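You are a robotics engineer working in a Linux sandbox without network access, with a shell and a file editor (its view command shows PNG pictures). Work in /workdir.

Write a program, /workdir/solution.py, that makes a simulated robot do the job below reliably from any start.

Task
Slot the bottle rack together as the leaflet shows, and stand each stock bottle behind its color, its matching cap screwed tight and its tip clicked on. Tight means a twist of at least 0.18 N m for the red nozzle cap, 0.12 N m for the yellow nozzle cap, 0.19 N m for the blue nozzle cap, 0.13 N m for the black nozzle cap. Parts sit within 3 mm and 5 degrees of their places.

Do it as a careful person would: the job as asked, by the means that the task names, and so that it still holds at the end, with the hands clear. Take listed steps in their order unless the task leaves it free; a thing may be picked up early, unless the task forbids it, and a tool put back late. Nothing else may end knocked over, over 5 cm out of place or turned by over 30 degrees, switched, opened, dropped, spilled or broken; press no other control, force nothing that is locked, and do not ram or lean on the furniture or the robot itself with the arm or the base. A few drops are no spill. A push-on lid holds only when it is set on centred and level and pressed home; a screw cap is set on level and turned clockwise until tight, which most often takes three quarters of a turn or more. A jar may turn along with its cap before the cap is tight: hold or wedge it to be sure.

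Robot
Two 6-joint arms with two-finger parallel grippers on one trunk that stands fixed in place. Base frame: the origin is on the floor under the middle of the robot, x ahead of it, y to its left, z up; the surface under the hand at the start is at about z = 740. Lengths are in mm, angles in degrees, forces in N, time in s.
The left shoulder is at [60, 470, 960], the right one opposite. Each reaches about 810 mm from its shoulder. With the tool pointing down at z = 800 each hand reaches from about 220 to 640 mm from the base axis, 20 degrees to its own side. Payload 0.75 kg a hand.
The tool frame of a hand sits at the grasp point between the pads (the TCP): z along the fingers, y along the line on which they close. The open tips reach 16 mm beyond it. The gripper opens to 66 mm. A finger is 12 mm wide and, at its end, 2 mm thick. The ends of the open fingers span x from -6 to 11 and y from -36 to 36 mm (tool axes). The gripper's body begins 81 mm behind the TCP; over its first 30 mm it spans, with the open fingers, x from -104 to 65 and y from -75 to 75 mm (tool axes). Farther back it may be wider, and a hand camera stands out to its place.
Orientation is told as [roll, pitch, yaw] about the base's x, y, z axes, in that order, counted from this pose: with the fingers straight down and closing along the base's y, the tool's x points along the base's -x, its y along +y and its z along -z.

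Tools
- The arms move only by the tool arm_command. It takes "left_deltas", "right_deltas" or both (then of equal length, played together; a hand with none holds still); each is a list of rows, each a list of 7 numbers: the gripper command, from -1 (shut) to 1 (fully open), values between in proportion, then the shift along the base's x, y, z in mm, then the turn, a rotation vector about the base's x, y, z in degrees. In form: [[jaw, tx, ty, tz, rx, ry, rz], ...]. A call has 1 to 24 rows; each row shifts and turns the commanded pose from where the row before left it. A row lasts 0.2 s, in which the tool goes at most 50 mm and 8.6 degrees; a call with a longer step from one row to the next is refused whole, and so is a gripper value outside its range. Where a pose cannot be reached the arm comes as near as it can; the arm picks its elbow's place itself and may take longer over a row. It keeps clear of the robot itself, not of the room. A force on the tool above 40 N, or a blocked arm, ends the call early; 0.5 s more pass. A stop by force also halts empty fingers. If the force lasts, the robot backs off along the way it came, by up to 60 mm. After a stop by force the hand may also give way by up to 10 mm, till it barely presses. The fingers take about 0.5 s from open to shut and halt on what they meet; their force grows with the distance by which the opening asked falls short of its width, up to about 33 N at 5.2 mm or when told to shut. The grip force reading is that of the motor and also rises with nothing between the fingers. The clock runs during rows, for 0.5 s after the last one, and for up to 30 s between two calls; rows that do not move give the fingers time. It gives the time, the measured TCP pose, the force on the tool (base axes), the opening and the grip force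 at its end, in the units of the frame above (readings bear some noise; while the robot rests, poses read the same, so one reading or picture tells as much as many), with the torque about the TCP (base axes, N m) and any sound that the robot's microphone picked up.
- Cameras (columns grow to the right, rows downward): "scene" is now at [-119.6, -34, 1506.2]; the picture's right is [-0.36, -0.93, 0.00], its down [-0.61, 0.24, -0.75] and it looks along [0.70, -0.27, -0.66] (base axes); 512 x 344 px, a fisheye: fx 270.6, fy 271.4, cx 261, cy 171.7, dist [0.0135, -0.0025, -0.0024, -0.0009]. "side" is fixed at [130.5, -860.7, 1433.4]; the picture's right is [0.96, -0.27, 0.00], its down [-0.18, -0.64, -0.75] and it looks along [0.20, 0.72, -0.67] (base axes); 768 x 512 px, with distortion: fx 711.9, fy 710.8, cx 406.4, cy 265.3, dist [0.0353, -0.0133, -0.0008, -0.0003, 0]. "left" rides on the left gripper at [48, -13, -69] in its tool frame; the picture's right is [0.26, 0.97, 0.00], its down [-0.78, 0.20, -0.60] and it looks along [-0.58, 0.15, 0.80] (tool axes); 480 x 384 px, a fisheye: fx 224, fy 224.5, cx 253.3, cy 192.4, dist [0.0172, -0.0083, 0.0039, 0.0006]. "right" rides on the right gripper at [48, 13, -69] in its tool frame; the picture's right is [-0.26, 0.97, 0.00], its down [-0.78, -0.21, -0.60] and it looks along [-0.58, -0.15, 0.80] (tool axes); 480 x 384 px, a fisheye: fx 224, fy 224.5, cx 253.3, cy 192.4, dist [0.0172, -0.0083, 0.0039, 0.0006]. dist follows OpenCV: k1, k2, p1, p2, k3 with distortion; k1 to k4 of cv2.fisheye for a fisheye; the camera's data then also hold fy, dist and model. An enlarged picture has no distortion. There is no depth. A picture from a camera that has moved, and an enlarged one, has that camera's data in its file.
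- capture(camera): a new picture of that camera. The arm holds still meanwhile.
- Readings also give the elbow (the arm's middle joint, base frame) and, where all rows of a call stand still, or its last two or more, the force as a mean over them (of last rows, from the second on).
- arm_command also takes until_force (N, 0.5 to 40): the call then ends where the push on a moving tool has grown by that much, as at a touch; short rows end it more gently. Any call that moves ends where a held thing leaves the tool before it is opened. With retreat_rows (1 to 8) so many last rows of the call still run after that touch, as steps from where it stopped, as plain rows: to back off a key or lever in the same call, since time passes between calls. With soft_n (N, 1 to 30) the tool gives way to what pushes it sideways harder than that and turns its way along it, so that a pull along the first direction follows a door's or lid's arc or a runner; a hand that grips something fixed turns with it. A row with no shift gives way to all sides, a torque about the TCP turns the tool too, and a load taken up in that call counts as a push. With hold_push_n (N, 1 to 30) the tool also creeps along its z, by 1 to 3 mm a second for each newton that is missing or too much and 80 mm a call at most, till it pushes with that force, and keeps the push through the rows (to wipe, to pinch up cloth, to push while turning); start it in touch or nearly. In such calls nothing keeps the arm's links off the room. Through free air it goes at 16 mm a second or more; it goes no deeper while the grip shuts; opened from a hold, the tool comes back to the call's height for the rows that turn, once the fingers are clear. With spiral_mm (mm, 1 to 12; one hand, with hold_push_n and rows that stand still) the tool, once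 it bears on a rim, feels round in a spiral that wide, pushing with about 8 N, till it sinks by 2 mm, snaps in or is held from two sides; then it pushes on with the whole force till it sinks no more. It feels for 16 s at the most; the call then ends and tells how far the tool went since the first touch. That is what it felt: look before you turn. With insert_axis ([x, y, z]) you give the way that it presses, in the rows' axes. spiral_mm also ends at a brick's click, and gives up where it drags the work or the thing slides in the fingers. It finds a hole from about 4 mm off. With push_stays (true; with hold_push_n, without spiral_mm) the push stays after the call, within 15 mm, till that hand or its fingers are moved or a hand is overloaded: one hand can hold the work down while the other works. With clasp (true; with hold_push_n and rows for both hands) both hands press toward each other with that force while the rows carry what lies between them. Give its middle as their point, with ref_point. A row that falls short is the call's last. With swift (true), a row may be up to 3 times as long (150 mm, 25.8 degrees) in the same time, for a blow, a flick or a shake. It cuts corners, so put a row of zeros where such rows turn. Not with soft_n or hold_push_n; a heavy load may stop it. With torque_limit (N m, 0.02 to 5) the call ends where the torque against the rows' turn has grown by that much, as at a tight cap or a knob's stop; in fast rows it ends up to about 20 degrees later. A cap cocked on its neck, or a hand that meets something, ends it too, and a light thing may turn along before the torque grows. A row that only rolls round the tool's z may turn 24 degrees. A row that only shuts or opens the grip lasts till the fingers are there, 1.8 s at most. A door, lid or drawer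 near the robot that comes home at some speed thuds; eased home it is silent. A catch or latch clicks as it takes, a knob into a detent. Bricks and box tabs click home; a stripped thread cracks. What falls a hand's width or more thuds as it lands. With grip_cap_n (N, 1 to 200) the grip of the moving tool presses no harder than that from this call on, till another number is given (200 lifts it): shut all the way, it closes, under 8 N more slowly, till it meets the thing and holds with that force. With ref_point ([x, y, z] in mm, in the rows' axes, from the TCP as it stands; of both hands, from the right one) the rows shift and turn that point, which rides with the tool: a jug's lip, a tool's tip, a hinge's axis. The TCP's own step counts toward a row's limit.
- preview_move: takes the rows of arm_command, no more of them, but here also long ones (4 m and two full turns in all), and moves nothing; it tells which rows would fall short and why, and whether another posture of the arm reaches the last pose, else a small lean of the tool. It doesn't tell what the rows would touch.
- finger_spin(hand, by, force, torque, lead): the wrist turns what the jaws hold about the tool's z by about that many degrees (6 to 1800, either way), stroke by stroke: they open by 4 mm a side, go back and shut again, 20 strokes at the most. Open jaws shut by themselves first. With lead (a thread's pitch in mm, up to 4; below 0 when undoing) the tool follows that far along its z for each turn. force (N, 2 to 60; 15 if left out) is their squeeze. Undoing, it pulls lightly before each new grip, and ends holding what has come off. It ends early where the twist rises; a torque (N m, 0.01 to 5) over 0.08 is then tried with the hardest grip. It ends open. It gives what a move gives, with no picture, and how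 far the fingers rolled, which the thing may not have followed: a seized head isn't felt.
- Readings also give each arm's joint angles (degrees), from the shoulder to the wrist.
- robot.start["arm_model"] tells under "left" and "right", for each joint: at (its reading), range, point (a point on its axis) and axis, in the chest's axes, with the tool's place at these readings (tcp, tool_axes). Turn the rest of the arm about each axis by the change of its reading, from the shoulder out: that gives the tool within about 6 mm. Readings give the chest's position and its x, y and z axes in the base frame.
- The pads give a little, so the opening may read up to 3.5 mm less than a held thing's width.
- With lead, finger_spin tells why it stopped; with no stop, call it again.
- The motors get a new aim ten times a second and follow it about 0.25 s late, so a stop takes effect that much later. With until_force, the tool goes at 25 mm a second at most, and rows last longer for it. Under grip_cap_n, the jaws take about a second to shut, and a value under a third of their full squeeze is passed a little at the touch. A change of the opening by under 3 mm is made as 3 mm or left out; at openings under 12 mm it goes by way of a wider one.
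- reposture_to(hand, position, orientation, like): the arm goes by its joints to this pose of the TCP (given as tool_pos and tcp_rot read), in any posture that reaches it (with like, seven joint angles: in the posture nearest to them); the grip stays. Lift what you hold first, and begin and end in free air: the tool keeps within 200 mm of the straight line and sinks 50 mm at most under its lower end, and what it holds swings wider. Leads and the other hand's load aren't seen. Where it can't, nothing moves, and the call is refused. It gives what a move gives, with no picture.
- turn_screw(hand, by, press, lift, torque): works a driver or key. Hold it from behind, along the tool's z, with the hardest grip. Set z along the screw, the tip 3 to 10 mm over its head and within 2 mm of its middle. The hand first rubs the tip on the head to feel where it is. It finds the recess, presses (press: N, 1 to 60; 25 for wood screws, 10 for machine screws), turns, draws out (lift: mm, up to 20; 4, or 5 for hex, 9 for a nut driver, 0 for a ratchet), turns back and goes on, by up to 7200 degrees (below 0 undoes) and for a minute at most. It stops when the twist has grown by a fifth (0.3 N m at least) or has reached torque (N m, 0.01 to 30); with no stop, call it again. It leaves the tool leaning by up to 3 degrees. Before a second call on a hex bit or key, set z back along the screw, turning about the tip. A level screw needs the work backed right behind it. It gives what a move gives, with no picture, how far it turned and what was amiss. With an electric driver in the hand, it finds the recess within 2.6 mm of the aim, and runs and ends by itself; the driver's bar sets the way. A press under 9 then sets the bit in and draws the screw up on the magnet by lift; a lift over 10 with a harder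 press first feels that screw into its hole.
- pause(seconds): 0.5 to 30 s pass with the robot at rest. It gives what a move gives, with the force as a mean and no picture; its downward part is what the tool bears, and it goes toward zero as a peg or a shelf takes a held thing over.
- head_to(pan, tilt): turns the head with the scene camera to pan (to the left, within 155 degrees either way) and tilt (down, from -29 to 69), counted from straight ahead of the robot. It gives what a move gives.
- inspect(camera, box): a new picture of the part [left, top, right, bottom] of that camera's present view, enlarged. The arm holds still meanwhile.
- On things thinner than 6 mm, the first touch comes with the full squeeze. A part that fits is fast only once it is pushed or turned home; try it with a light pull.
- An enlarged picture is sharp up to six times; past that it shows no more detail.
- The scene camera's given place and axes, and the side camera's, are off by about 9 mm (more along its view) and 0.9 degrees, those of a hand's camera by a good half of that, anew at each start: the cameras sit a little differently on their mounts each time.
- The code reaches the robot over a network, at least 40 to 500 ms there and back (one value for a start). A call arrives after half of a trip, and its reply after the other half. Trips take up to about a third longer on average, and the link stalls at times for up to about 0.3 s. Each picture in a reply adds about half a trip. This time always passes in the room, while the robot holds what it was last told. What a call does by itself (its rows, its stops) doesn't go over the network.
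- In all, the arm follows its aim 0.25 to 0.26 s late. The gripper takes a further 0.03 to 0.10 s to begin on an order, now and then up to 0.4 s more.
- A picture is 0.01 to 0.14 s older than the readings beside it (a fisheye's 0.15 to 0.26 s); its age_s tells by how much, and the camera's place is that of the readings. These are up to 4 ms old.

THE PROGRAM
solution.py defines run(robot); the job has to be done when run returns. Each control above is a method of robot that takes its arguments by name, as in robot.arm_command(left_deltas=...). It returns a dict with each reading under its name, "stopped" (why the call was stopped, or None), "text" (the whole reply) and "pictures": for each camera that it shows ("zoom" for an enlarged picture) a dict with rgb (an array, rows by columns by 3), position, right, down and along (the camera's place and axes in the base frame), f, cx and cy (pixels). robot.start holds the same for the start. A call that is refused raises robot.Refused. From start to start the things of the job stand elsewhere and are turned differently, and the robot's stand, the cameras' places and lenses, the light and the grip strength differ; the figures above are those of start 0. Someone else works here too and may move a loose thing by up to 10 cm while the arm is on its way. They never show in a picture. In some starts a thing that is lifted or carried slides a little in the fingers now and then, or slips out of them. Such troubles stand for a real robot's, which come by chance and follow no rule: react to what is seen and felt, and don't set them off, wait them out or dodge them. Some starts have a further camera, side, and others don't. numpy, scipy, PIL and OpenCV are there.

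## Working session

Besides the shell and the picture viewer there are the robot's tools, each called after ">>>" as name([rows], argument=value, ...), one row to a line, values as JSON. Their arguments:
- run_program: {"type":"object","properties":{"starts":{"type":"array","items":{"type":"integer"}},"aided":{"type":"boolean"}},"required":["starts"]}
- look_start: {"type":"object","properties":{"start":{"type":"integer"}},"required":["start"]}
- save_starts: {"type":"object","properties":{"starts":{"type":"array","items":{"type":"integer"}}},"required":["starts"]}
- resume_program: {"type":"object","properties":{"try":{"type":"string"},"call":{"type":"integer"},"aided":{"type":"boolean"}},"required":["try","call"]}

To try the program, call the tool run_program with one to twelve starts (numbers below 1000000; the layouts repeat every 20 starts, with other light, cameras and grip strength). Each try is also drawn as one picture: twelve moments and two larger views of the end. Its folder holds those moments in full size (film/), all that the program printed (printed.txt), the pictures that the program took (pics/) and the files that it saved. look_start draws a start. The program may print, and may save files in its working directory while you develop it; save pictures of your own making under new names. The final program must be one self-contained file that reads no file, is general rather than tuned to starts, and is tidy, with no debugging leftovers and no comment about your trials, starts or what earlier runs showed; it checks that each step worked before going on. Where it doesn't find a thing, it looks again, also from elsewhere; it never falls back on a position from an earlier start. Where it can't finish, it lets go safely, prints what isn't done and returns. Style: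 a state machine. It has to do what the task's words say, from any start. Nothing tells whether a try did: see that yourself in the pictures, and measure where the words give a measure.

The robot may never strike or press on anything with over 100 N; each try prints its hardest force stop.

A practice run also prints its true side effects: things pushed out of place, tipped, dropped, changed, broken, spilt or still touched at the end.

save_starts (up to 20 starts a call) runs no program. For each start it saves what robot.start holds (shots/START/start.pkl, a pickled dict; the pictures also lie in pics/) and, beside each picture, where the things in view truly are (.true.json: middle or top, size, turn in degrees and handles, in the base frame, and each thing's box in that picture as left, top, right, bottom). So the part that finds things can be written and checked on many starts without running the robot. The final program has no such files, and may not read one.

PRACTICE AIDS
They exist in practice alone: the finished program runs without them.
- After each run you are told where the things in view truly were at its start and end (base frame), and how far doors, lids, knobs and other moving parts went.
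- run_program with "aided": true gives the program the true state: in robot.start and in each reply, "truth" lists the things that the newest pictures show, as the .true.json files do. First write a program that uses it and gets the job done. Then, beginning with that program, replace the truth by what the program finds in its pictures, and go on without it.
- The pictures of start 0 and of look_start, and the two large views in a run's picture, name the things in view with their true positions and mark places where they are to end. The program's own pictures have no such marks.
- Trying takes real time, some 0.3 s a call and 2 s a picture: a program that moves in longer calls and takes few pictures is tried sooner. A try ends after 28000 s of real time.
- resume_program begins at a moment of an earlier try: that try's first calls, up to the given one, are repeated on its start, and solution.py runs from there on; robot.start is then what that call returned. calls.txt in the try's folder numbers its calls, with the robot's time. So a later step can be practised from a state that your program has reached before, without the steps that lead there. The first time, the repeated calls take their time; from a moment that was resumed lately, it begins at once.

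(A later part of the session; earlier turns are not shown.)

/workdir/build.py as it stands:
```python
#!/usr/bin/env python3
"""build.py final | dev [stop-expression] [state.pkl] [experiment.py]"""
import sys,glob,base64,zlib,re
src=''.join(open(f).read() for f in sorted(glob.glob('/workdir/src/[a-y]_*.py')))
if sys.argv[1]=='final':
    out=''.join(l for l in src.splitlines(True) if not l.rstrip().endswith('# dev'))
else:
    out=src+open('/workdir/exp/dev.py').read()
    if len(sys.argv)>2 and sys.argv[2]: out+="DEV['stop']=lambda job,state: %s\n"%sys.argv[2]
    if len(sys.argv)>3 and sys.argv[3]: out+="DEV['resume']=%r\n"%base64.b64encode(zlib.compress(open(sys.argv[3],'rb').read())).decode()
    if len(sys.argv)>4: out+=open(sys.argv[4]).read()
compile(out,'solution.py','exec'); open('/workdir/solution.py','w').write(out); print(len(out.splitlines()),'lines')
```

```bash
cd /workdir && sed -n 1,290p src/h_skills.py
```

```text
# ---------------------------------------------------------------- handling

PRESS, SWAY = 3.5, 2.2
GENTLY, FIRMLY = 3, 200
TIGHT = {"red": 0.18, "yellow": 0.12, "blue": 0.19, "black": 0.13}


class Fitting:
    """Guides the thing in an arm's hand relative to its seat on a host. Offsets are along the seat's
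    axes; it tilts about the point `pivot` along the seat's x."""

    def __init__(self, scene, arm, host, seat, pivot=0.0):
        self.scene, self.arm, self.host, self.seat, self.pivot = scene, arm, host, seat, pivot

    @property
    def frame(self):
        return self.host.T @ self.seat @ pose((self.pivot, 0, 0))

    def tool(self, height, along=0.0, across=0.0, roll=0.0, pitch=0.0, yaw=0.0):
        offset = pose((along, across, height), rot_z(yaw) @ rot_y(pitch) @ rot_x(roll))
        return self.frame @ offset @ pose((-self.pivot, 0, 0)) @ inv(self.arm.grip)

    @property
    def offset(self):
        return deviation(inv(self.frame) @ self.arm.load @ pose((self.pivot, 0, 0)), np.eye(4))

    @property
    def height(self):
        return self.offset[2]

    def go(self, height, pace=5.0, touching=False, **offsets):
        self.arm.move(self.tool(height, **offsets), pace=pace, touching=touching)
        note("  go", round(height, 1), *(f"{k[:2]}{v:.1f}" for k, v in offsets.items()), self.offset.round(1), self.arm.read("force"))  # dev

    def wriggle(self, height, **offsets):
        """Goes down to that height, rocking across the seat so that a plate does not jam in its slots."""
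        levels = np.arange(self.height - 3, height + 1, -3.0)
        rocking = [self.tool(level, across=SWAY * (-1) ** k, **offsets) for k, level in enumerate(levels)]
        self.arm.move(*rocking, self.tool(height, **offsets), pace=3, touching=True)
        note("  wriggle", round(height, 1), *(f"{k[:2]}{v:.1f}" for k, v in offsets.items()), self.offset.round(1), self.arm.read("force"))  # dev

    def sway(self, high, low, **offsets):
        """Sinks slowly while going to and fro along the seat, so that a corner finds its gap before it bears on anything."""
        turns = [self.tool(level, along=4 * (-1) ** k, **offsets) for k, level in enumerate(np.linspace(high, low + 1, 6))]
        self.arm.move(self.tool(high, along=-4, **offsets), *turns, self.tool(low, **offsets), pace=3, touching=True)
        note("  sway", round(high, 1), round(low, 1), self.offset.round(1), self.arm.read("force"))  # dev

    def work_down(self, goal, ways):
        """Goes down step by step, on to the next of the offsets whenever the thing binds. Returns whether it got there."""
        for offsets in ways:
            before = math.inf
            while goal < self.height < before - 1.5:
                before = self.height
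                self.go(max(before - 6, -PRESS), 2.5, True, along=self.offset[0] / 2, **offsets)
        return self.height <= goal

    def look(self):
        self.scene.confirm(self.arm, self.host)

    def hover(self, height, within=0.5, **offsets):
        """Lines the thing up at that height, by sight."""
        for _ in range(3):
            self.go(height + 2, **offsets)
            aim = self.tool(height, **offsets)
            self.look()
            if np.linalg.norm(deviation(self.tool(height, **offsets), aim)) < 3:
                break
        self.arm.settle(self.tool(height, **offsets), within, apply(self.arm.grip, (self.pivot, 0, 0)))
        note("  hover", self.offset.round(1))  # dev

    def feel(self, level, steps):
        """Bears lightly on an edge at that level and goes through the offsets until the thing drops past it.
        Where it only dips, it is straightened and rocked further down."""
        self.go(level - PRESS, 2.5, True, **steps[0])
        borne, past = self.height, level - 4.2
        for offsets in steps:
            if self.height >= past:
                self.go(min(self.height, level + 1) - PRESS, 1.0, True, **offsets)
            if past <= self.height < borne - 1.8:
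                self.wriggle(self.height - 7.5, along=self.offset[0])
                borne = self.height
        return self.height < past


class Hands:
    """What the arms can do with the parts."""

    def __init__(self, link, scene):
        self.link, self.scene = link, scene
        self.left, self.right = self.arms = Arm(link, "left"), Arm(link, "right")
        self.planner = Planner(scene, *self.arms)

    @staticmethod
    def parking(arm):
        side = math.copysign(1, arm.chain.shoulder[1])
        return pose(arm.chain.shoulder + (140, 290 * side, 140), tool_rotation(40 * side))

    def park(self, arm):
        if np.linalg.norm(arm.tool()[:3, 3] - self.parking(arm)[:3, 3]) > 40:
            self.planner.travel(arm, self.parking(arm))

    def travel(self, arm, T):
        self.park(self.right if arm is self.left else self.left)
        self.planner.travel(arm, T)

    def nearest(self, point):
        """The arms with an empty hand, the handier for that point first."""
        free = [arm for arm in self.arms if not arm.held]
        return sorted(free, key=lambda arm: math.dist(point, arm.chain.shoulder) + 0.3 * math.dist(point, arm.tool()[:3, 3]))

    def point_camera(self, arm, T):
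        arm.jaw = 1.0
        self.travel(arm, T)
        return arm

    def look_down_on(self, point, distance, spins):
        """Yields an arm each time that its camera has been brought over the point."""
        for spin in spins:
            for arm in self.nearest(point):
                T = self.planner.vantage(arm, point, distance, spin)
                if T is not None:
                    yield self.point_camera(arm, T)
                    break

    def look_aslant(self, plate, distance):
        """Yields an arm each time that its camera has been brought before a face of the upright plate, the front first."""
        middle, back = plate.middle, plate.T[:3, 1]
        for side in (1, -1):
            for arm, spin, lean in itertools.product(self.nearest(middle), (0, 180, 60, -60), (40, 30)):
                toward = heading(side * back) - heading(middle - arm.chain.shoulder)
                T = self.planner.vantage(arm, middle, distance, toward + spin, lean, toward)
                if T is not None:
                    yield self.point_camera(arm, T)
                    break

    def examine(self, thing):
        """Takes a close look, to tell how a thing stands or lies."""
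        middle, distance = thing.middle, 55 + 0.7 * thing.shape.radius
        aslant = self.look_aslant(thing, distance) if thing.stands and not thing.round else ()
        for arm in itertools.chain(aslant, self.look_down_on(middle, distance, (0, 70, -70))):
            view = arm.picture()
            thing.forget()
            if self.scene.spot(view, arm.camera(view), [thing], [middle], 22 + 0.2 * thing.shape.radius, 0.45, [arm.fingers()]):
                body = self.scene.look(arm, thing)[thing]
                if body.seen >= 8 and body.agreement > (0.7 if thing.kind == "tip" else 0.5):
                    if thing.kind == "tip" and not thing.stands and self.scene.table.floor(thing.middle) == MAT_TOP:
                        thing.peg = peg_beside(view, arm.camera(view), Body(thing.shape, thing.T), MAT_TOP)
                        note("  peg", thing.peg is not None and apply(inv(thing.T), thing.peg).round(1))  # dev
                    return
        thing.decoys.append(middle)
        raise Lost(thing)

    def review(self, thing, arm=None):
        """Measures a thing that sits on another, from more sides if need be. Returns whether it was seen."""
        arms = itertools.chain([arm] if arm else [], self.look_down_on(thing.middle, 75 + 0.5 * thing.shape.radius, (0, 80, -80)))
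        return any(convincing(self.scene.look(arm, thing)[thing]) for arm in arms)

    def measure_height(self, plate):
        """Measures a plate by its face, which tells its height better than a look from above."""
        any(convincing(self.scene.look(arm, plate)[plate]) for arm in self.look_aslant(plate, 90))

    def take(self, thing, plan):
        """Takes hold of the thing and lifts it free. Returns False if it lies too far off for the plan."""
        arm, planned = plan.arm, thing.T

        def tool(height):
            return shifted(thing.T @ plan.spin @ inv(plan.grip), UP * height)

        arm.jaw = jaw_for(plan.width + AROUND)
        self.travel(arm, tool(65 if thing.kind == "bottle" else 45))
        for height, shift, pace in ((16, 4, 12), (0, 1.5, 7)):
            self.scene.confirm(arm, thing, shift)
            if np.linalg.norm(deviation(thing.T, planned)) > 12:
                arm.move(shifted(arm.tool(), UP * (30 - height)), pace=12)
                return False
            thing.shunned = None if height else tool(0)[:3, 1]
            arm.move(tool(height), pace=pace)
        arm.settle(tool(0), 0.6, PAD)
        self.shut(arm, thing, plan.width)
        between = inv(arm.tool()) @ thing.T @ plan.spin
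        arm.held, arm.source = thing, thing.T
        thing.forget()
        arm.grip = arm.first_grip = shifted(plan.grip, (apply(between @ inv(plan.grip), PAD) - PAD) * (1, 0, 1))
        arm.move(shifted(arm.tool(), UP * (12 if thing.kind == "base" else 18)), pace=4)
        if thing.kind != "base":
            arm.move(shifted(arm.tool(), UP * 30), pace=15)
        return True

    def shut(self, arm, thing, width):
        """Closes on the thing; on one that lies gently at first, as it would shoot away if it were pinched amiss."""
        arm.width = width
        if not thing.stands:
            arm.set_opening(0, grip_cap_n=GENTLY)
            self.link.call("pause", seconds=2.0)
            note("  gently", arm.read("opening"), arm.read("grip_force"))  # dev
        if thing.stands or arm.grips:
            arm.set_opening(0, grip_cap_n=FIRMLY)
        note("  shut", thing.name, arm.read("opening"), arm.read("grip_force"))  # dev
        if not arm.grips:
            raise Trouble(f"the fingers did not close on the {thing.name}")

    def let_go(self, arm, rise, topping=None):
        """Opens and rises. A cap or tip may cling to one finger and take its bottle along; the hand then
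        goes down again and opens wide, so that the cell strips it off."""
        arm.set_opening(arm.width + APART)
        arm.held, low = None, arm.tool()
        arm.move(shifted(low, UP * 20), pace=7)
        for sway in (0, 5, 9) if topping else ():
            if convincing(self.scene.look(arm, topping)[topping]):
                break
            note("  clings", topping.name)  # dev
            arm.move(low, pace=4, touching=True)
            arm.set_opening(FULL_OPENING)
            arm.move(low @ pose((0, sway, 0)), low @ pose((0, -sway, 0)), low, shifted(low, UP * 20), pace=5)
        if rise > 20:
            arm.move(shifted(arm.tool(), UP * (rise - 20)), pace=20)

    def withdraw(self, arm):
        """Backs a hand off from whatever it is at, with its load if it has one."""
        if not arm.held:
            arm.set_opening(max(arm.read("opening") + 10, 24))
        T = arm.tool()
        if T[2, 2] > -0.4 and not arm.held:
            arm.move(T @ pose((0, 0, -STAND_OFF)), pace=10)
        else:
            arm.move(arm.tool(self.planner.raised(arm, arm.q, min(T[2, 3] + 70, 960))), pace=12)

    def set_down(self, arm, T):
        """Lowers the thing in the hand to the pose T on the table and leaves it there."""
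        thing = arm.held
        arm.move(shifted(T, UP * 6) @ inv(arm.grip), pace=10)
        arm.move(shifted(T, -UP * 2) @ inv(arm.grip), pace=2.5, touching=True)
        thing.rest(levelled(arm.load, T))
        arm.relax()
        self.let_go(arm, 55)
        self.scene.confirm(arm, thing, shift=4)

    def carry_base(self, arm, way):
        arm.move(*[T @ inv(arm.grip) for T in way[1:]], pace=20)
        self.set_down(arm, shifted(way[-1], -UP * ENTRY["base"]))

    def put_aside(self, arm, places=()):
        """Puts the thing in the hand down on one of the places, or else on any free one, or else where it came from."""
        thing = arm.held
        self.scene.look(arm)
        for choice in itertools.chain([places], (self.planner.free_places(thing, rest) for rest in thing.rests()), [[arm.source]]):
            cost, goal = self.planner.placing(arm, thing, arm.grip, arm.width, choice)
            if cost < math.inf:
                self.travel(arm, shifted(goal, UP * 30) @ inv(arm.grip))
                return self.set_down(arm, goal)
        raise Trouble(f"there is no place to put the {thing.name} down")

    def approach(self, arm, host, seat, height, pivot=0.0, **offsets):
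        """Brings the thing in the hand over its seat, turned as suits the arm."""
        thing = arm.held
        cost, goal = self.planner.placing(arm, thing, arm.grip, arm.width, [host.T @ seat])
        if cost == math.inf:
            cost, goal = self.planner.placing(arm, thing, arm.grip, arm.width, [host.T @ seat], slack=4.0)
        if cost == math.inf:
            raise Awkward(f"the {thing.name} can't be brought to its place as it is held")
        fit = Fitting(self.scene, arm, host, inv(host.T) @ goal, pivot)
        self.travel(arm, fit.tool(height, **offsets))
        fit.look()
        return fit

    def leave_on(self, fit, seat, rise):
        thing = fit.arm.held
        thing.mount(fit.host, seat)
        fit.arm.relax()
        self.let_go(fit.arm, rise, thing if fit.host.round else None)

    def slot_divider(self, arm, seat):
        """Halves a divider into the wall. Its short end goes into the wall's slot; tilted, so that
        one corner of its notch hangs low, it then sways down until the notch catches the wall."""
        top, notch, tilted = 53.0, 27.3, dict(along=-6, pitch=-9)
        fit = self.approach(arm, self.scene.base, seat, top + 28, HALF_SPAN, along=-6)
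        self.enter_slots(fit, top, -6)
        for _ in range(2):
            fit.go(notch + 9, **tilted)
            fit.look()
            fit.go(notch + 3, **tilted)
            fit.go(notch - 2.5, 2.5, True, **tilted)
            level = fit.height
            if level < notch + 4:
                fit.sway(level + 2, level - 4, pitch=-9)
                if fit.height < level - 1.5 and fit.work_down(level - 9, [dict(pitch=pitch) for pitch in (-2, 2, -5, 5)]):
                    return self.press_home(fit, seat, [dict(pitch=pitch, yaw=yaw) for pitch, yaw in ((0, 0), (2, 2), (-2, -2), (0, 0))])
            fit.go(notch + 6, along=fit.offset[0], pitch=-3)
```

```bash
cd /workdir && sed -n 291,560p src/h_skills.py
```

```text
        raise Awkward("the divider's notch does not catch the wall")

    def press_home(self, fit, seat, ways):
        fit.go(fit.height - 1, 4)
        fit.look()
        fit.work_down(1.5, ways)
        self.leave_on(fit, seat, 55)

    def slot_rail(self, arm, seat):
        """Halves the rail into the dividers: its low end is slid along till the first notch catches.
        The camera can't tell whether the rail has slid lengthwise in the fingers, so later tries suppose so."""
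        top, notch, way = 50.0, 22.0, -math.copysign(1, inv(arm.grip)[0, 3])
        fit = self.approach(arm, self.scene.base, seat, top + 28, along=-3 * way)
        self.enter_slots(fit, top, -3 * way)
        fit.pivot = -way * STATIONS[-1]
        for further in (0, 0, 5, -10, 5, 10, -20):
            arm.suppose_slid(further)
            tilted = dict(along=-2.5 * way, pitch=-5.0 * way)
            fit.wriggle(notch + 9, **tilted)
            fit.look()
            fit.wriggle(notch + 3, **tilted)
            if self.catch_dividers(fit, notch, way, **tilted):
                return self.press_home(fit, seat, [dict(across=y) for y in (0, 2, -2, 0)])
        arm.suppose_slid(10)
        raise Trouble("the rail's notches do not catch the dividers")

    @staticmethod
    def enter_slots(fit, top, along):
        arm = fit.arm
        side = min((1, -1), key=lambda s: arm.strain(arm.solve(fit.tool(top, roll=6 * s))))
        for _ in range(4):
            fit.hover(top + 7, 1.0, along=along, across=1.5 * side, roll=6 * side)
            if fit.feel(top, [dict(along=along, across=side * y, roll=6 * side) for y in np.arange(1.5, -10, -1.5)]):
                return fit.go(fit.height - 1, 4, along=along)
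        raise Trouble(f"the {arm.held.name} does not enter its slot")

    @staticmethod
    def catch_dividers(fit, notch, way, along, pitch):
        """The rail gives in the fingers, so its low end is swept at a set height; then it is levelled and shaken in."""
        fit.go(notch - PRESS, 2.5, True, along=along, pitch=pitch)
        for x in (2, 5, 8):
            fit.go(notch - PRESS, 1.0, True, along=way * x, pitch=pitch)
        fit.go(notch - 9, 2.5, True, along=way * 3, pitch=0.6 * pitch)
        fit.go(notch - 9, 2.5, True, along=way * 3, pitch=0.2 * pitch)
        fit.pivot, low_end = 0.0, fit.pivot
        if fit.feel(notch - 2, [dict(along=way * x) for x in (2, 0, -3, -6, 0, 3, 6)]):
            return True
        fit.pivot = low_end
        return False

    def lower_into(self, arm, host, seat, mouth, within):
        """Lowers a round thing into or onto its host, whose mouth is that far above the seat. A bottle that is out of
        place after a first try has caught in the thing and come up with it, so going down again seats both."""
        fit = self.approach(arm, host, seat, mouth + 25)
        for attempt, bearing in enumerate((None, None, 0, 180, 60, 240, 120, 300)):
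            nudge = {} if bearing is None else dict(zip(("along", "across"), 2 * rot_z(bearing)[:2, 0]))
            try:
                fit.hover(mouth + 5, within, **nudge)
            except Lost as lost:
                if attempt and lost.thing.round:
                    note("  came along", lost.thing.name)  # dev
                    return fit
                raise
            fit.go(mouth - 7, 2.5, True, **nudge)
            if fit.height < mouth - 2.5:
                return fit
        raise Trouble(f"the {arm.held.name} does not go into its place")

    def stand_in(self, arm, seat):
        fit = self.lower_into(arm, self.scene.base, seat, RACK_TOP - FLOOR_TOP, 0.7)
        fit.go(8, 8)
        fit.go(-2.5, 4, True)
        self.leave_on(fit, seat, 62)

    def set_on(self, arm, bottle, seat):
        fit = self.lower_into(arm, bottle, seat, BOTTLE_HEIGHT - LOOSE_CAP, 0.5)
        fit.go(-2.5, 5, True)
        self.leave_on(fit, seat, 45)

    def click_on(self, arm, cap, seat):
        self.link.sounds.clear()
        fit = self.lower_into(arm, cap, seat, CAP_HEIGHT - TIP_SEAT, 0.4)
        fit.go(2, 2.5)
        for force in (4, 8, 12, 16, 21, 26, 32):
            if not self.link.heard("snap", "click") and fit.height > -3.5:
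                arm.send([arm.bearing(arm.solve(fit.tool(min(fit.height, 3) - 2), arm.q), force)] * 3)
                note("  press", force, fit.offset.round(1), arm.read("force"))  # dev
        if not self.link.heard("snap", "click"):
            raise Awkward(f"the {arm.held.name} does not click on")
        self.leave_on(fit, seat, 40)


class Capping:
    """The left hand's work from straight above on a cap that sits on a bottle in the rack."""

    def __init__(self, hands, cap):
        self.hands, self.scene, self.arm = hands, hands.scene, hands.left
        self.cap, self.bottle = cap, cap.host

    def over(self, height, at=None):
        """The tool's pose that far over its grip on the cap, which may be thought at another place."""
        at = self.cap.T[:3, 3] if at is None else at
        return pose(at + UP * (FINGER_END + 1 + height), tool_rotation(heading(at - self.arm.chain.shoulder) + 130))

    def arrive(self):
        self.arm.jaw = jaw_for(32.4 + APART)
        self.hands.planner.travel(self.arm, self.over(48))
        self.scene.confirm(self.arm, self.cap, shift=4)

    def grip_cap(self):
        self.arm.jaw = jaw_for(32.4 + APART)
        self.arm.move(self.over(18), pace=12)
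        self.scene.confirm(self.arm, self.cap, shift=1.5)
        self.arm.move(self.over(0), pace=6)
        self.arm.settle(self.over(0), 0.6, PAD * (0, 0, 1))
        self.hands.shut(self.arm, self.cap, 32.4)

    @property
    def astray(self):
        """The way from the middle of the cell to the bottle, which from the rail's side looks a little farther than it is."""
        return (self.bottle.T[:3, 3] - apply(self.scene.base.T, (CELLS[self.bottle.colour], 0.4, 0))) * (1, 1, 0)

    def stand_at(self, home):
        """Lowers the bottle, feeling for its cell, until the tool is at `home`, and lets go."""
        arm = self.arm
        T = pose(home, arm.tool()[:3, :3])
        for nudge in [np.zeros(3)] + [4 * rot_z(bearing)[:, 0] for bearing in (0, 180, 90, 270)]:
            before = math.inf
            while 9 < (height := arm.tool()[2, 3] - home[2]) < before - 4:
                if before == math.inf and nudge.any():
                    arm.move(shifted(T, nudge + UP * (height + 3)), pace=4, touching=True)
                before = height
                arm.move(shifted(T, nudge + UP * max(height - 11, 5)), pace=5, touching=True)
        arm.settle(shifted(T, UP * 2), 0.5, PAD)
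        self.bottle.put(shifted(self.bottle.T, -self.astray))
        self.hands.let_go(arm, 45, self.cap)

    def centre(self, overshoot):
        """Lifts the bottle a little and stands it in the middle of its cell, allowing for how the hand tends to miss."""
        self.grip_cap()
        home = self.arm.tool()[:3, 3] - self.astray - overshoot
        self.arm.move(shifted(self.arm.tool(), UP * 6), pace=3)
        self.stand_at(home)


class Screwing(Capping):
    """The left hand runs a cap down, then lifts its bottle by it, so that the right hand can hold the
    bottle from the side while the cap is turned tight."""

    def __init__(self, hands, cap):
        super().__init__(hands, cap)
        self.holder, self.clockwise = hands.right, self.arm.chain.side * np.eye(6)[5]
        self.side = hands.planner.side_grip(self.bottle, self.bottle.T[:3, 3] + UP * LIFT, heading(self.scene.base.T[:3, 1]) + 180)
        self.in_cell = self.side is not None
        self.side = self.side or hands.planner.side_grip_aloft(self.bottle)
        if self.side is None:
            raise Trouble(f"the {self.bottle.name} can't be held from the side")
        note("side", self.in_cell, self.side.place.round(), round(self.side.cost), self.side.posture.round())  # dev

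    def beside(self, back, lift=0.0):
        return shifted(self.side.tool, self.bottle.T[:3, 3] + UP * lift) @ pose((0, 0, -back))

    @property
    def twist(self):
        return abs(self.arm.read("ft_torque")[2])

    def take_places(self):
        self.holder.jaw = jaw_for(55)
        if not self.in_cell:
            self.hands.park(self.holder)
        else:
            if np.abs(self.holder.q - self.side.posture).max() > 45:
                self.hands.park(self.arm)
            self.hands.planner.travel(self.holder, self.beside(STAND_OFF, LIFT), self.side.posture)
        self.arrive()

    def run_down(self):
        """Turns stroke by stroke until the cap sinks no more. Returns the twist that the wrist's friction shows."""
        arm = self.arm
        for stroke in range(6):
            self.grip_cap()
            q, heights, twists = arm.q, [], []
            for angle in (5, 70, 140, 210, 280):
                arm.send([arm.bearing(q + angle * self.clockwise, 20)] * 2)
                heights.append(arm.tool()[2, 3])
                twists.append(self.twist)
            note("  stroke", self.cap.seat[:3, 3].round(1), (np.array(heights) - heights[0]).round(1), twists, arm.read("opening"))  # dev
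            self.cap.seat = shifted(self.cap.seat, UP * (heights[-1] - heights[0]))
            arm.relax()
            self.hands.let_go(arm, 20, self.cap)
            arm.follow([arm.q + (q - arm.q) * self.clockwise ** 2] * 2)
            if heights[2] - heights[-1] < 0.7 and self.cap.seat[2, 3] < TIGHT_CAP + 2.5:
                return float(np.median(twists[1:]))
        raise Trouble(f"the {self.cap.name} does not run down its thread")

    def tighten_in_cell(self, friction):
        arm, bottle = self.arm, self.bottle
        self.grip_cap()
        seat, low = bottle.seat, arm.tool()
        home = low[:3, 3] - self.astray
        try:
            arm.move(shifted(low, UP * LIFT), pace=7)
            bottle.fast = False
            bottle.put(shifted(bottle.T, (arm.tool() - low)[:3, 3]))
            self.tighten(friction)
        finally:
            bottle.seat, bottle.fast = seat, True
            self.stand_at(home)

    def tighten_aloft(self, friction):
        """Leaves the bottle hanging in the left hand."""
        arm, bottle, planner = self.arm, self.bottle, self.hands.planner
        goal = self.over(0, self.side.place + self.cap.seat[:3, 3])
        self.grip_cap()
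        arm.held, arm.source = bottle, bottle.T
        arm.grip = arm.first_grip = inv(arm.tool()) @ bottle.T
        bottle.forget()
        arm.move(shifted(arm.tool(), UP * ENTRY["bottle"]), pace=7)
        planner.travel(arm, goal)
        bottle.rest(arm.load)
        try:
            planner.travel(self.holder, self.beside(STAND_OFF), self.side.posture)
            self.tighten(friction)
        finally:
            bottle.forget()

    def tighten(self, friction):
        waiting = self.beside(STAND_OFF)
        try:
            self.hold()
            self.turn_tight(friction)
        finally:
            self.arm.relax()
            self.holder.set_opening(55)
            self.holder.move(waiting, pace=10)

    def hold(self):
        for back, shift in ((35, 4), (0, 1.5)):
            self.scene.confirm(self.holder, self.bottle, shift)
            self.holder.move(self.beside(back), pace=8)
        self.holder.settle(self.beside(0), 0.8, PAD)
        self.hands.shut(self.holder, self.bottle, 46.8)

    def turn_tight(self, friction):
        arm, tight = self.arm, TIGHT[self.cap.colour]
        q, angle, twists, ample = arm.q, 0.0, [0.0], friction + 1.5 * tight + 0.05
        while angle < 200 and arm.grips:
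            angle += 2.5 if twists[-1] > friction + 0.06 or angle < 5 else 5.0
            arm.send([arm.lead(q) + angle * self.clockwise] * 2)
            twists.append(self.twist)
            note("  turn", angle, round((arm.q - q) @ self.clockwise, 1), twists[-1], round(ample, 2), self.holder.read("ft_torque")[2], arm.read("opening"))  # dev
            if twists[-1] > ample + 0.12 or np.mean(twists[-2:]) > ample or min(twists[-8:]) > friction + 1.2 * tight:
                return
        raise Trouble(f"the {self.cap.name} does not get tight")
```

```bash
cd /workdir && cat src/i_job.py
```

```text
# ---------------------------------------------------------------- the job

State = enum.Enum("State", "SURVEY CHOOSE FIND EXAMINE SHIFT_RACK TAKE FIT PUT_ASIDE SCREW CHECK INSPECT CENTRE RECOVER FINISH DONE")
Step = collections.namedtuple("Step", "title parts host seat")
MOST_TRIES, MOST_TROUBLES = 8, 40


class Job:
    """The state machine. Each state is a method that returns the next state."""

    def __init__(self, robot):
        self.link, self.scene = Link(robot), Scene()
        self.hands, self.head = Hands(self.link, self.scene), Head(self.link)
        self.planner = self.hands.planner
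        self.step = self.part = self.arm = self.trouble = None
        self.doubtful, self.passed, self.places = {self.scene.rail, *self.scene.tips.values()}, set(), []
        self.tries, self.troubles, self.fittings, self.overshoot = collections.Counter(), 0, 0, np.zeros(3)

    def run(self, state=State.SURVEY):
        while state is not State.DONE:
            checkpoint(self, state)  # dev
            try:
                state = getattr(self, state.name.lower())()
            except Trouble as trouble:
                print(f"Trouble: {trouble}")
                self.trouble, self.troubles = trouble, self.troubles + 1
                state = State.DONE if state is State.FINISH else State.RECOVER if self.troubles < MOST_TROUBLES else State.FINISH

    def may_try(self, what, most=MOST_TRIES):
        self.tries[what] += 1
        return self.tries[what] <= most

    def open_steps(self):
        """What is still to do, in the leaflet's order; the cells far from the right arm come first."""
        scene, base = self.scene, self.scene.base
        colours = sorted(COLORS, key=lambda c: base.known and -np.linalg.norm(apply(base.T, (CELLS[c], 0, 0)) - self.hands.right.chain.shoulder))
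        taken = [thing.seat[0, 3] for thing in scene.dividers if thing.fast]
        spare = [thing for thing in scene.dividers if not thing.fast]
        steps = [Step(f"slot in divider {k}", spare, base, pose((x, 0, GROOVE_FLOOR), rot_z(90)))
                 for k, x in enumerate(STATIONS, 1) if x not in taken]
        steps += [Step("slot in the rail", [scene.rail], base, pose((0, -HALF_SPAN, FLOOR_TOP)))] * (not scene.rail.fast)
        steps += [Step(f"stand the {c} bottle in the rack", [scene.bottles[c]], base, pose((CELLS[c], 0, FLOOR_TOP)))
                  for c in colours if not scene.bottles[c].fast]
        steps += [Step(f"set the {c} cap on", [scene.caps[c]], scene.bottles[c], pose((0, 0, LOOSE_CAP)))
                  for c in colours if scene.caps[c].host is None]
        steps += [Step(f"screw the {c} cap tight", [scene.caps[c]], scene.bottles[c], pose((0, 0, TIGHT_CAP)))
                  for c in colours if not scene.caps[c].fast]
        return steps + [Step(f"click the {c} tip on", [scene.tips[c]], scene.caps[c], pose((0, 0, TIP_SEAT)))
                        for c in colours if not scene.tips[c].fast]

    def survey(self):
        """Finds the parts from the head, and calibrates head and arms against them."""
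        scene, head = self.scene, self.head
        for arm in self.hands.arms:
            arm.repost(self.hands.parking(arm))
        view = head.panorama(*HEAD_SPAN)
        for thing in 2 * [scene.base, scene.rail, *scene.bottles.values()]:
            if not thing.known:
                scene.spot(view, view.T, [thing], HEAD_SPAN, (0, 0), 0.5 if thing.round else 0.35, rests=slice(1))
        if not scene.base.known:
            raise Trouble("the rack's base is not to be seen")
        scene.table = Table(view, view.T, scene.known)
        scene.spot(view, view.T, scene.dividers, *self.region([scene.rail], 300), 0.4, rests=slice(1))
        scene.table = Table(view, view.T, scene.known)
        for cap in scene.caps.values():
            scene.spot(view, view.T, [cap], *self.region(scene.bottles.values(), 280), 0.5, rests=slice(1))
        marks = scene.known
        survey = Survey([head, *self.hands.arms], marks)
        survey.absorb(head, view, marks)
        for arm, near in ((self.hands.right, scene.caps.values()), (self.hands.left, scene.dividers)):
            self.calibrate(survey, arm, marks, [thing for thing in near if thing.known] or [scene.base])
        for thing in marks:
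            thing.rest(thing.own)
        scene.table = Table(view, head.camera(view), marks)
        for tip in scene.tips.values():
            scene.spot(view, head.camera(view), [tip], *self.region(scene.caps.values(), 170), 0.48)
        self.tries["surveyed"] = 1
        return State.CHOOSE

    @staticmethod
    def region(things, reach):
        centres = [thing.middle for thing in things if thing.known]
        return (centres, reach) if centres else (HEAD_SPAN, (0, 0))

    def calibrate(self, survey, arm, marks, near):
        """Shows the arm's camera the things from several sides."""
        seated, good = False, 0
        sides = [(0, 0, 0), (-110, 0, 0), (0, 25, 60), (0, 25, -60), (100, 0, 0)]
        views = [(near, side) for side in sides] + [([self.scene.base], side) for side in sides]
        for k, (things, side) in enumerate(views):
            T = self.planner.vantage(arm, np.mean([thing.middle for thing in things], 0), 130, *side)
            if T is None or (good >= 6 and k > len(sides)):
                continue
            self.hands.travel(arm, T)
            view = arm.picture()
            seated = seated or survey.seat_camera(arm, view)
            good += bool(survey.absorb(arm, view, marks, 380))
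            note("calibrate", arm.name, k, seated, good, arm.error.round(1), np.sqrt(np.diag(survey.P))[survey.blocks[arm]][:6].round(2))  # dev
        if good < 3:
            raise Trouble(f"the {arm.name} hand's camera could not be calibrated")

    def choose(self):
        """Picks the next step and the part for it."""
        scene, steps = self.scene, self.open_steps()
        if not scene.base.known:
            self.part = scene.base
            return State.FIND
        if not steps:
            return State.INSPECT
        self.step = steps[0]
        if not scene.base.riders and self.rack_cost() > self.planner.rack_places()[0][0] + 15 and self.may_try("shift", 4):
            return State.SHIFT_RACK
        place = apply(self.step.host.T, self.step.seat[:3, 3])
        self.step.parts.sort(key=lambda part: np.linalg.norm(part.middle - place) + 500 * (not part.stands) if part.known else math.inf)
        self.part = self.step.parts[0]
        if not self.part.known:
            return State.FIND
        if not self.may_try(self.step.title):
            return State.FINISH
        if self.part.host is self.step.host and self.part.kind == "cap":
            return State.SCREW
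        return State.EXAMINE if self.part in self.doubtful else State.TAKE

    def find(self):
        """Looks for the missing part near where it was, then from the head, then all over the table."""
        part, scene = self.part, self.scene
        if not self.may_try(f"find the {part.name}", 14):
            print(f"The {part.name} is nowhere to be found.")
            return State.FINISH
        kin = [thing.middle for thing in scene.known if thing.kind == part.kind and thing.host is None]
        likely = part.last_seen if part.last_seen is not None else np.mean(kin or [TABLE_MIDDLE], 0)
        grid = sorted((vec(x, y, MAT_TOP) for y in (-330, -130, 70, 270, 470) for x in (290, 480)), key=lambda at: np.linalg.norm(at - likely))
        if not self.search_around(vec(*likely[:2], MAT_TOP), (0, 90, -90)):
            for arm in self.hands.arms:
                self.hands.park(arm)
            view = self.head.panorama(*HEAD_SPAN)
            if not (scene.spot(view, self.head.camera(view), [part], HEAD_SPAN, (0, 0), 0.42) or any(self.search_around(at, (0,)) for at in grid)):
                part.decoys.clear()
                self.tries[f"find the {part.name}"] += 4
                return State.FIND
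        return State.EXAMINE

    def search_around(self, centre, spins):
        for arm in self.hands.look_down_on(centre, 190, spins):
            view = arm.picture()
            if self.scene.spot(view, arm.camera(view), [self.part], [centre], 190, 0.45, [arm.fingers()]):
                return True
        return False

    def examine(self):
        self.hands.examine(self.part)
        self.doubtful.discard(self.part)
        return State.CHOOSE if self.part is self.scene.base else State.TAKE

    def rack_cost(self):
        T = self.scene.base.T
        return float(self.planner.rack_costs(T[0, 3:], T[1, 3:], vec(heading(T[:3, 0])))[0])

    def shift_rack(self):
        """Moves the base to where both arms can work on it."""
        base, options = self.scene.base, []
        for cost, goal in self.planner.rack_places():
            if options and cost > min(option[0] for option in options):
                break
            way = self.planner.sweep(base.T, goal)
            plan = way and self.planner.grasp(base, [goal], way)
            if plan:
                options.append((cost + 0.3 * plan.cost + 0.06 * abs(wrap(heading(goal[:3, 0]) - heading(base.T[:3, 0]))), plan, way))
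        if options:
            _, plan, way = min(options, key=lambda option: option[0])
            self.arm, self.part = plan.arm, base
            note("rack", plan.arm.name, plan.goal[:3, 3], heading(plan.goal[:3, 0]), plan.cost, min(o[0] for o in options), self.rack_cost())  # dev
            if self.hands.take(base, plan):
                self.hands.carry_base(plan.arm, way)
        return State.CHOOSE

    def take(self):
        """Takes a part that can go straight to its place, or else one that has to be turned or passed on first."""
        goal = self.step.host.T @ self.step.seat
        parts = [part for part in self.step.parts if part.known]
        for rest, self.part in itertools.product([None] + self.part.rests()[:1 + self.part.round], parts):
            for self.places in [[]] if rest is None else filter(None, self.planner.stopovers(self.part, rest, goal)):
                plan = self.planner.grasp(self.part, self.places or [goal])
                if plan:
                    self.arm, self.fittings = plan.arm, 0
                    note("plan", self.part.name, len(self.places), plan.arm.name, round(plan.cost, 1), plan.width, plan.arm.solve(self.part.T @ plan.spin @ inv(plan.grip)).round(), plan.arm.solve(plan.goal @ inv(plan.grip)).round(), round(angle_between(plan.grip[:3, 2], -UP)))  # dev
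                    return State.CHOOSE if not self.hands.take(self.part, plan) else State.PUT_ASIDE if self.places else State.FIT
        raise Lost(parts[0], "can't be taken as it lies")

    def fit(self):
        hands, arm, (_, _, host, seat) = self.hands, self.arm, self.step
        self.fittings += 1
        if self.part.kind == "bottle":
            hands.stand_in(arm, seat)
        elif self.part.kind == "cap":
            hands.set_on(arm, host, seat)
        elif self.part.kind == "tip":
            hands.click_on(arm, host, seat)
        elif self.part.kind == "rail":
            hands.slot_rail(arm, seat)
        else:
            hands.slot_divider(arm, seat)
        return State.CHECK

    def put_aside(self):
        self.doubtful |= {self.arm.held} & {self.scene.rail}
        self.hands.put_aside(self.arm, self.places)
        return State.CHOOSE

    def screw(self):
        self.arm = self.hands.left
        screwing = Screwing(self.hands, self.part)
        screwing.take_places()
        if screwing.in_cell:
            screwing.tighten_in_cell(screwing.run_down())
            return State.CHECK
        screwing.tighten_aloft(screwing.run_down())
        self.part.fasten(self.step.seat)
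        self.step, self.part, self.fittings = self.open_steps()[0], screwing.bottle, 0
        return State.FIT

    def check(self):
        """Looks whether the part just left really sits in its place. A click or a tight thread tells more than a picture."""
        part, seat = self.part, self.step.seat
        if not self.hands.review(part, self.arm):
            raise Lost(part)
        felt = part.kind == "tip" or seat[2, 3] == TIGHT_CAP
        if not part.round and not self.sits(part, seat):
            part.seat = shifted(seat, (part.seat - seat)[:3, 3] * UP)
            self.hands.measure_height(part)
        if not (self.sits(part, seat) or felt):
            part.rest(part.T)
            raise Trouble(f"the {part.name} does not sit in its place")
        if felt or part.kind != "cap":
            part.fasten(seat)
        else:
            part.seat = seat
        return State.CHOOSE

    @staticmethod
    def sits(part, seat):
        miss, tilt = part.seat[:3, 3] - seat[:3, 3], angle_between(part.seat[:3, 2], UP)
        note("check", part.name, miss.round(1), round(tilt, 1))  # dev
        return np.abs(miss).max() < (4.0 if part.round else 2.5) and tilt < (8 if part.round else 3)

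    def inspect(self):
        """Looks each finished bottle over once more."""
        self.arm = self.hands.left
        self.hands.park(self.hands.right)
        for colour in [colour for colour in COLORS if colour not in self.passed]:
            self.part = self.scene.caps[colour]
            capping = Capping(self.hands, self.part)
            capping.arrive()
            if not self.hands.review(self.scene.tips[colour], self.arm):
                raise Lost(self.scene.tips[colour])
            note("inspect", colour, (capping.astray @ self.scene.base.T[:3, :3]).round(1))  # dev
            audit(self, colour)  # dev
            if np.linalg.norm(capping.astray) > 1.7 and self.may_try(f"centre {colour}", 4):
                return State.CENTRE
            self.passed.add(colour)
        return State.FINISH

    def centre(self):
        capping = Capping(self.hands, self.part)
        capping.centre(self.overshoot)
        self.overshoot = self.overshoot + 0.5 * capping.astray
        return State.INSPECT

    def recover(self):
        """Gets the hands clear and the picture of things right after a trouble."""
        if not self.tries["surveyed"]:
            return State.SURVEY if self.may_try("survey", 2) else State.FINISH
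        for arm in reversed(self.hands.arms):
            if arm.held and not arm.grips:
                print(f"The {arm.held.name} has slipped from the fingers.")
                arm.held.last_seen, arm.held = arm.load[:3, 3], None
            if arm.tool()[2, 3] < 1000:
                self.hands.withdraw(arm)
                with contextlib.suppress(Trouble):
                    arm.repost(arm.tool(), arm.q)
        lost = self.trouble.thing if isinstance(self.trouble, Lost) else None
        if self.arm and self.arm.held:
            if not self.may_try(self.step.title):
                return State.FINISH
            return State.FIT if self.fittings in (1, 2) and self.part is not self.scene.base and not isinstance(self.trouble, (Lost, Awkward)) else State.PUT_ASIDE
        if lost and lost.known and (lost.host is None or not self.hands.review(lost)):
            lost.forget()
        return State.CHOOSE

    def finish(self):
        """Tells what is left undone, puts down what is still held and takes the hands away."""
        steps = self.open_steps()
        print("Not done: " + "; ".join(step.title for step in steps) if steps else "The rack is together and filled.")
        if self.tries["surveyed"]:
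            for arm in self.hands.arms:
                if arm.held:
                    self.hands.put_aside(arm)
            for arm in reversed(self.hands.arms):
                self.hands.park(arm)
        return State.DONE


def run(robot):
    return develop(robot)  # dev
    Job(robot).run()
```

```bash
cd /workdir && cp solution.py tmp/solution_dev047.py && cp -r src tmp/src_047 && ./build.py final && awk '{ if (length($0)>120) a++; if (length($0)>130) b++; if (length($0)>140) c++; if (length($0)>150) d++ } END {print a,b,c,d}' solution.py && python -m pyflakes solution.py; python -m black --version; python -m pycodestyle --version; python -m ruff --version; ls runs/047_start240 | head -5; ls runs/047_start240/film; cat exp/dev.py | head -120
```

```text
2701 lines
81 35 12 3
calls.txt
film
film.png
log.txt
moves.pkl
00_0s.png
01_62s.png
02_102s.png
03_167s.png
04_266s.png
05_411s.png
06_568s.png
07_781s.png
08_965s.png
09_1190s.png
10_1390s.png
11_1655s.png


import pickle, time, io, base64, zlib, traceback
np.set_printoptions(precision=2, suppress=True, linewidth=220)
DEV = dict(calls=0, n=0, clock=0, log=None, resume=None, stop=None, sounds=[])
def note(*a):
    if DEV['log'] is None: DEV['log'] = open('log.txt', 'w')
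    print('[%d %.0f]' % (DEV['calls'], DEV['clock']), *a, file=DEV['log'], flush=True)
def heard(link, control, reply):
    DEV['calls'] += 1; DEV['clock'] = reply.get('clock', DEV['clock'])
    DEV['truth'] = reply.get('truth') or DEV.get('truth')
    extra = {k: v for k, v in reply.items() if not k.startswith(('left', 'right', 'chest', 'head', 'clock', 'text', 'pictures', 'truth', 'stops so far')) and v}
    if extra: note('   REPLY', control, extra)
    lines = [l for l in reply.get('text', '').split('\n') if any(w in l.lower() for w in ('click', 'thud', 'crack', 'sound', 'heard', 'short'))]
    if lines: note('   TEXT', lines)
def dev_overlay(view, camera, bodies, k=2):
    im = cv2.resize(view.rgb[:, :, ::-1], None, fx=k, fy=k, interpolation=cv2.INTER_CUBIC)
    for i, b in enumerate(bodies):
        if b.spread is None: continue
        e = visible_edges(view, camera, bodies, i)
        if not len(e['local']): continue
        uv = view.project(apply(inv(camera) @ b.T, e['local']))
        sc, pl = edge_evidence(view, uv, e, 3); ok = ((sc > 0.1) & (abs(pl) < 1.5)).any(1)
        for (u, v), o in zip((uv + .5) * k - .5, ok): cv2.circle(im, (int(round(u)), int(round(v))), 1, (0, 255, 0) if o else (255, 0, 255), -1)
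    return im
def seen(scene, arm, view, best, expected, chain, fits):
    camera, bodies, free, slid = best
    s = ' | '.join('%s %.2f/%d %s' % (t.name, b.agreement, b.seen, deviation(expected @ inv(camera) @ b.T, t.T).round(1)) for t, b in zip(chain, free))
    if arm.held: s += ' | HELD %.2f/%d %s' % (free[-1].agreement, free[-1].seen, deviation(arm.eye() @ inv(camera) @ free[-1].T, arm.first_grip).round(1)) + ' SLID' * slid
    note('  look', s, [round(matched(f[2])) for f in fits])
    cv2.imwrite('o%04d.jpg' % DEV['calls'], dev_overlay(view, camera, bodies), [cv2.IMWRITE_JPEG_QUALITY, 85])
def truths():
    t = DEV.get('truth') or []
    return t.get('things', t) if isinstance(t, dict) else t
def compare(scene, arm, chain):
    """held thing's middle relative to the host: estimate minus truth, in the rack's axes"""
    if not (truths() and arm.held and chain): return
    def true(thing, at):
        c = [vec(*x['centre']) for x in truths() if x.get('centre') and thing.kind in x['name'].split() and (not thing.colour or thing.colour in x['name'])]
        c = [p for p in c if np.linalg.norm(p - at) < 25]
        return min(c, key=lambda p: np.linalg.norm(p - at)) if c else None
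    a, b = apply(arm.load, arm.held.shape.middle), chain[-1].middle
    A, B = true(arm.held, a), true(chain[-1], b)
    if A is not None and B is not None:
        first = apply(arm.tool() @ arm.first_grip, arm.held.shape.middle)
        note('  BIAS', arm.held.kind, (((a - b) - (A - B)) @ scene.base.T[:3, :3]).round(1), (((first - b) - (A - B)) @ scene.base.T[:3, :3]).round(1))
def audit(job, colour):
    t = {x['name']: x for x in truths()}
    b, r = t.get('bottle rack base'), t.get(colour + ' stock bottle')
    if b and r:
        B = job.scene.base.T; yaw = b['yaw'] + 180 * round(wrap(heading(B[:3, 0]) - b['yaw']) / 180)
        note('  TRUE', colour, ((vec(*r['centre']) - b['centre']) @ rot_z(yaw) - (CELLS[colour], 0, 34)).round(1))
def moved(arm, before, old, aims, path, way, touching):
    with open('moves.pkl', 'ab') as f: pickle.dump((DEV['calls'], arm.name, arm.held and arm.held.kind, touching, before, old, np.array(aims), path[-1], arm.q, arm.drift.copy(), way), f)
def plain(job):
    T = job.scene.things; ix = lambda t: None if t is None else T.index(t)
    things = [dict(own=t.own, resting=t.resting, host=ix(t.host), seat=t.seat, last_seen=t.last_seen, fast=t.fast) for t in T]
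    arms = [dict({k: v for k, v in a.__dict__.items() if k not in ('link', 'chain', 'held', 'fitting')}, held=ix(a.held)) for a in job.hands.arms]
    tb = job.scene.table
    return dict(things=things, arms=arms, head=(job.head.error, job.head.cast), table=tb and (np.packbits(tb.bare), tb.bare.shape, tb.far), part=ix(job.part),
                arm=job.arm and job.arm.name, step=job.step and (job.step.title, [ix(p) for p in job.step.parts], ix(job.step.host), job.step.seat),
                tries=dict(job.tries), doubtful=[ix(t) for t in job.doubtful], calls=DEV['calls'], start=DEV['start'])
def restore(job, d):
    T = job.scene.things; th = lambda i: None if i is None else T[i]
    for t, s in zip(T, d['things']):
        t.__dict__.update(s); t.host = th(s['host'])
        if t.host: t.host.riders.append(t)
    for a, s in zip(job.hands.arms, d['arms']): a.__dict__.update(s); a.held = th(s['held']); a.first_grip = s.get('first_grip', s.get('grip'))
    job.head.error, job.head.cast = d['head']
    if d['table']:
        tb = job.scene.table = Table.__new__(Table); bits, shape, tb.far = d['table']
        tb.bare = np.unpackbits(bits)[:shape[0] * shape[1]].reshape(shape) > 0
        tb.space = tb.CELL * (cv2.distanceTransform(np.pad(tb.bare, 1).astype(np.uint8), cv2.DIST_L2, 5)[1:-1, 1:-1] - 0.5)
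    job.part = th(d['part']); job.arm = d['arm'] and getattr(job.hands, d['arm']); job.tries.update(d.get('tries', {'surveyed': 1})); job.doubtful = {T[i] for i in d['doubtful']}
    if d['step']: job.step = Step(d['step'][0], [T[i] for i in d['step'][1]], th(d['step'][2]), pose((0, 0, TIGHT_CAP)) if d['step'][3] is None else d['step'][3])
    DEV['calls'] = d['calls']
class Enough(Exception): pass
def checkpoint(job, state):
    note('STATE', state.name, job.step.title if job.step and state.name != 'CHOOSE' else '', job.trouble if state.name == 'RECOVER' else '')
    if state.name != 'RECOVER': pickle.dump((state.name, plain(job)), open('state_%04d.pkl' % DEV['calls'], 'wb'))
    if DEV['stop'] and DEV['stop'](job, state): raise Enough
def slim(start):
    out = {k: v for k, v in start.items() if k not in ('truth', 'pictures', 'text')}
    out['pictures'] = {k: dict(p, rgb=p['rgb'][::8, ::8].copy()) for k, p in start['pictures'].items() if k != 'side'}
    return out
def develop(robot):
    state = State.SURVEY
    if DEV['resume']:
        class Proxy:
            def __getattr__(s, k): return getattr(robot, k)
        here = np.r_[robot.start['left_tool_pos'], robot.start['right_tool_pos']]
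        name, d = pickle.loads(zlib.decompress(base64.b64decode(DEV['resume'])))
        p = Proxy(); p.start = DEV['start'] = d['start']; job = Job(p); job.link.reading = robot.start; restore(job, d); state = State[name]
    else:
        DEV['start'] = slim(robot.start); job = Job(robot)
    try: experiment(job, state) if 'experiment' in globals() else job.run(state)
    except Enough: pass
    except Exception: note(traceback.format_exc()); print(traceback.format_exc()[-600:])
    note('END')
Thing.peg=None
python3.13: No module named pyflakes
python3.13: No module named black
python3.13: No module named pycodestyle
python3.13: No module named ruff
```

```bash
cd /workdir && cat tmp/sheet.py && python -c "
from PIL import Image
im=Image.open('runs/047_start240/film/11_1655s.png'); print(im.size)
im=Image.open('runs/047_start240/film.png'); print(im.size)
" && cat tmp/insp.py
```

```text
import sys,cv2,numpy as np
def sheet(paths,out,cols,scale=1.0,labels=None):
    ims=[cv2.imread(p) if isinstance(p,str) else p for p in paths]
    h=max(i.shape[0] for i in ims if i is not None);w=max(i.shape[1] for i in ims if i is not None)
    rows=(len(ims)+cols-1)//cols
    S=np.zeros((rows*h,cols*w,3),np.uint8)
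    for k,i in enumerate(ims):
        if i is None: continue
        r,c=divmod(k,cols);S[r*h:r*h+i.shape[0],c*w:c*w+i.shape[1]]=i
        cv2.putText(S,str(labels[k]) if labels else str(k),(c*w+5,r*h+20),0,0.6,(0,255,0),2)
    if scale!=1: S=cv2.resize(S,None,fx=scale,fy=scale,interpolation=cv2.INTER_AREA if scale<1 else cv2.INTER_CUBIC)
    cv2.imwrite(out,S)
if __name__=='__main__':
    sheet(sys.argv[4:],sys.argv[1],int(sys.argv[2]),float(sys.argv[3]),[p.split('/')[-1][:14] for p in sys.argv[4:]])
(640, 400)
(1280, 1000)
import sys, re, glob, numpy as np
rows=[]; finals=[]
for f in sorted(sum((glob.glob(f'runs/{r}_*/log.txt') for r in sys.argv[1:]), [])):
    L=open(f).read().split('\n'); last={}; n=0
    for a,b in zip(L,L[1:]):
        if ' inspect ' in a and ' TRUE ' in b:
            v=lambda s: np.array(re.findall(r'\[([^\]]*)\]',s)[-1].split(),float)[:2]
            rows.append(np.r_[v(a),v(b)]); last[a.split()[3]]=v(b)
    n=sum('STATE CENTRE' in l for l in L)
    print(f.split('/')[1], 'centrings',n,'final true', [round(float(np.hypot(*x)),1) for x in last.values()])
r=np.array(rows); d=r[:,:2]-r[:,2:]
print(len(r),'bias',d.mean(0).round(2),'sd',d.std(0).round(2),'slope',[round(np.polyfit(r[:,2+k],r[:,k],1)[0],2) for k in (0,1)])
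```

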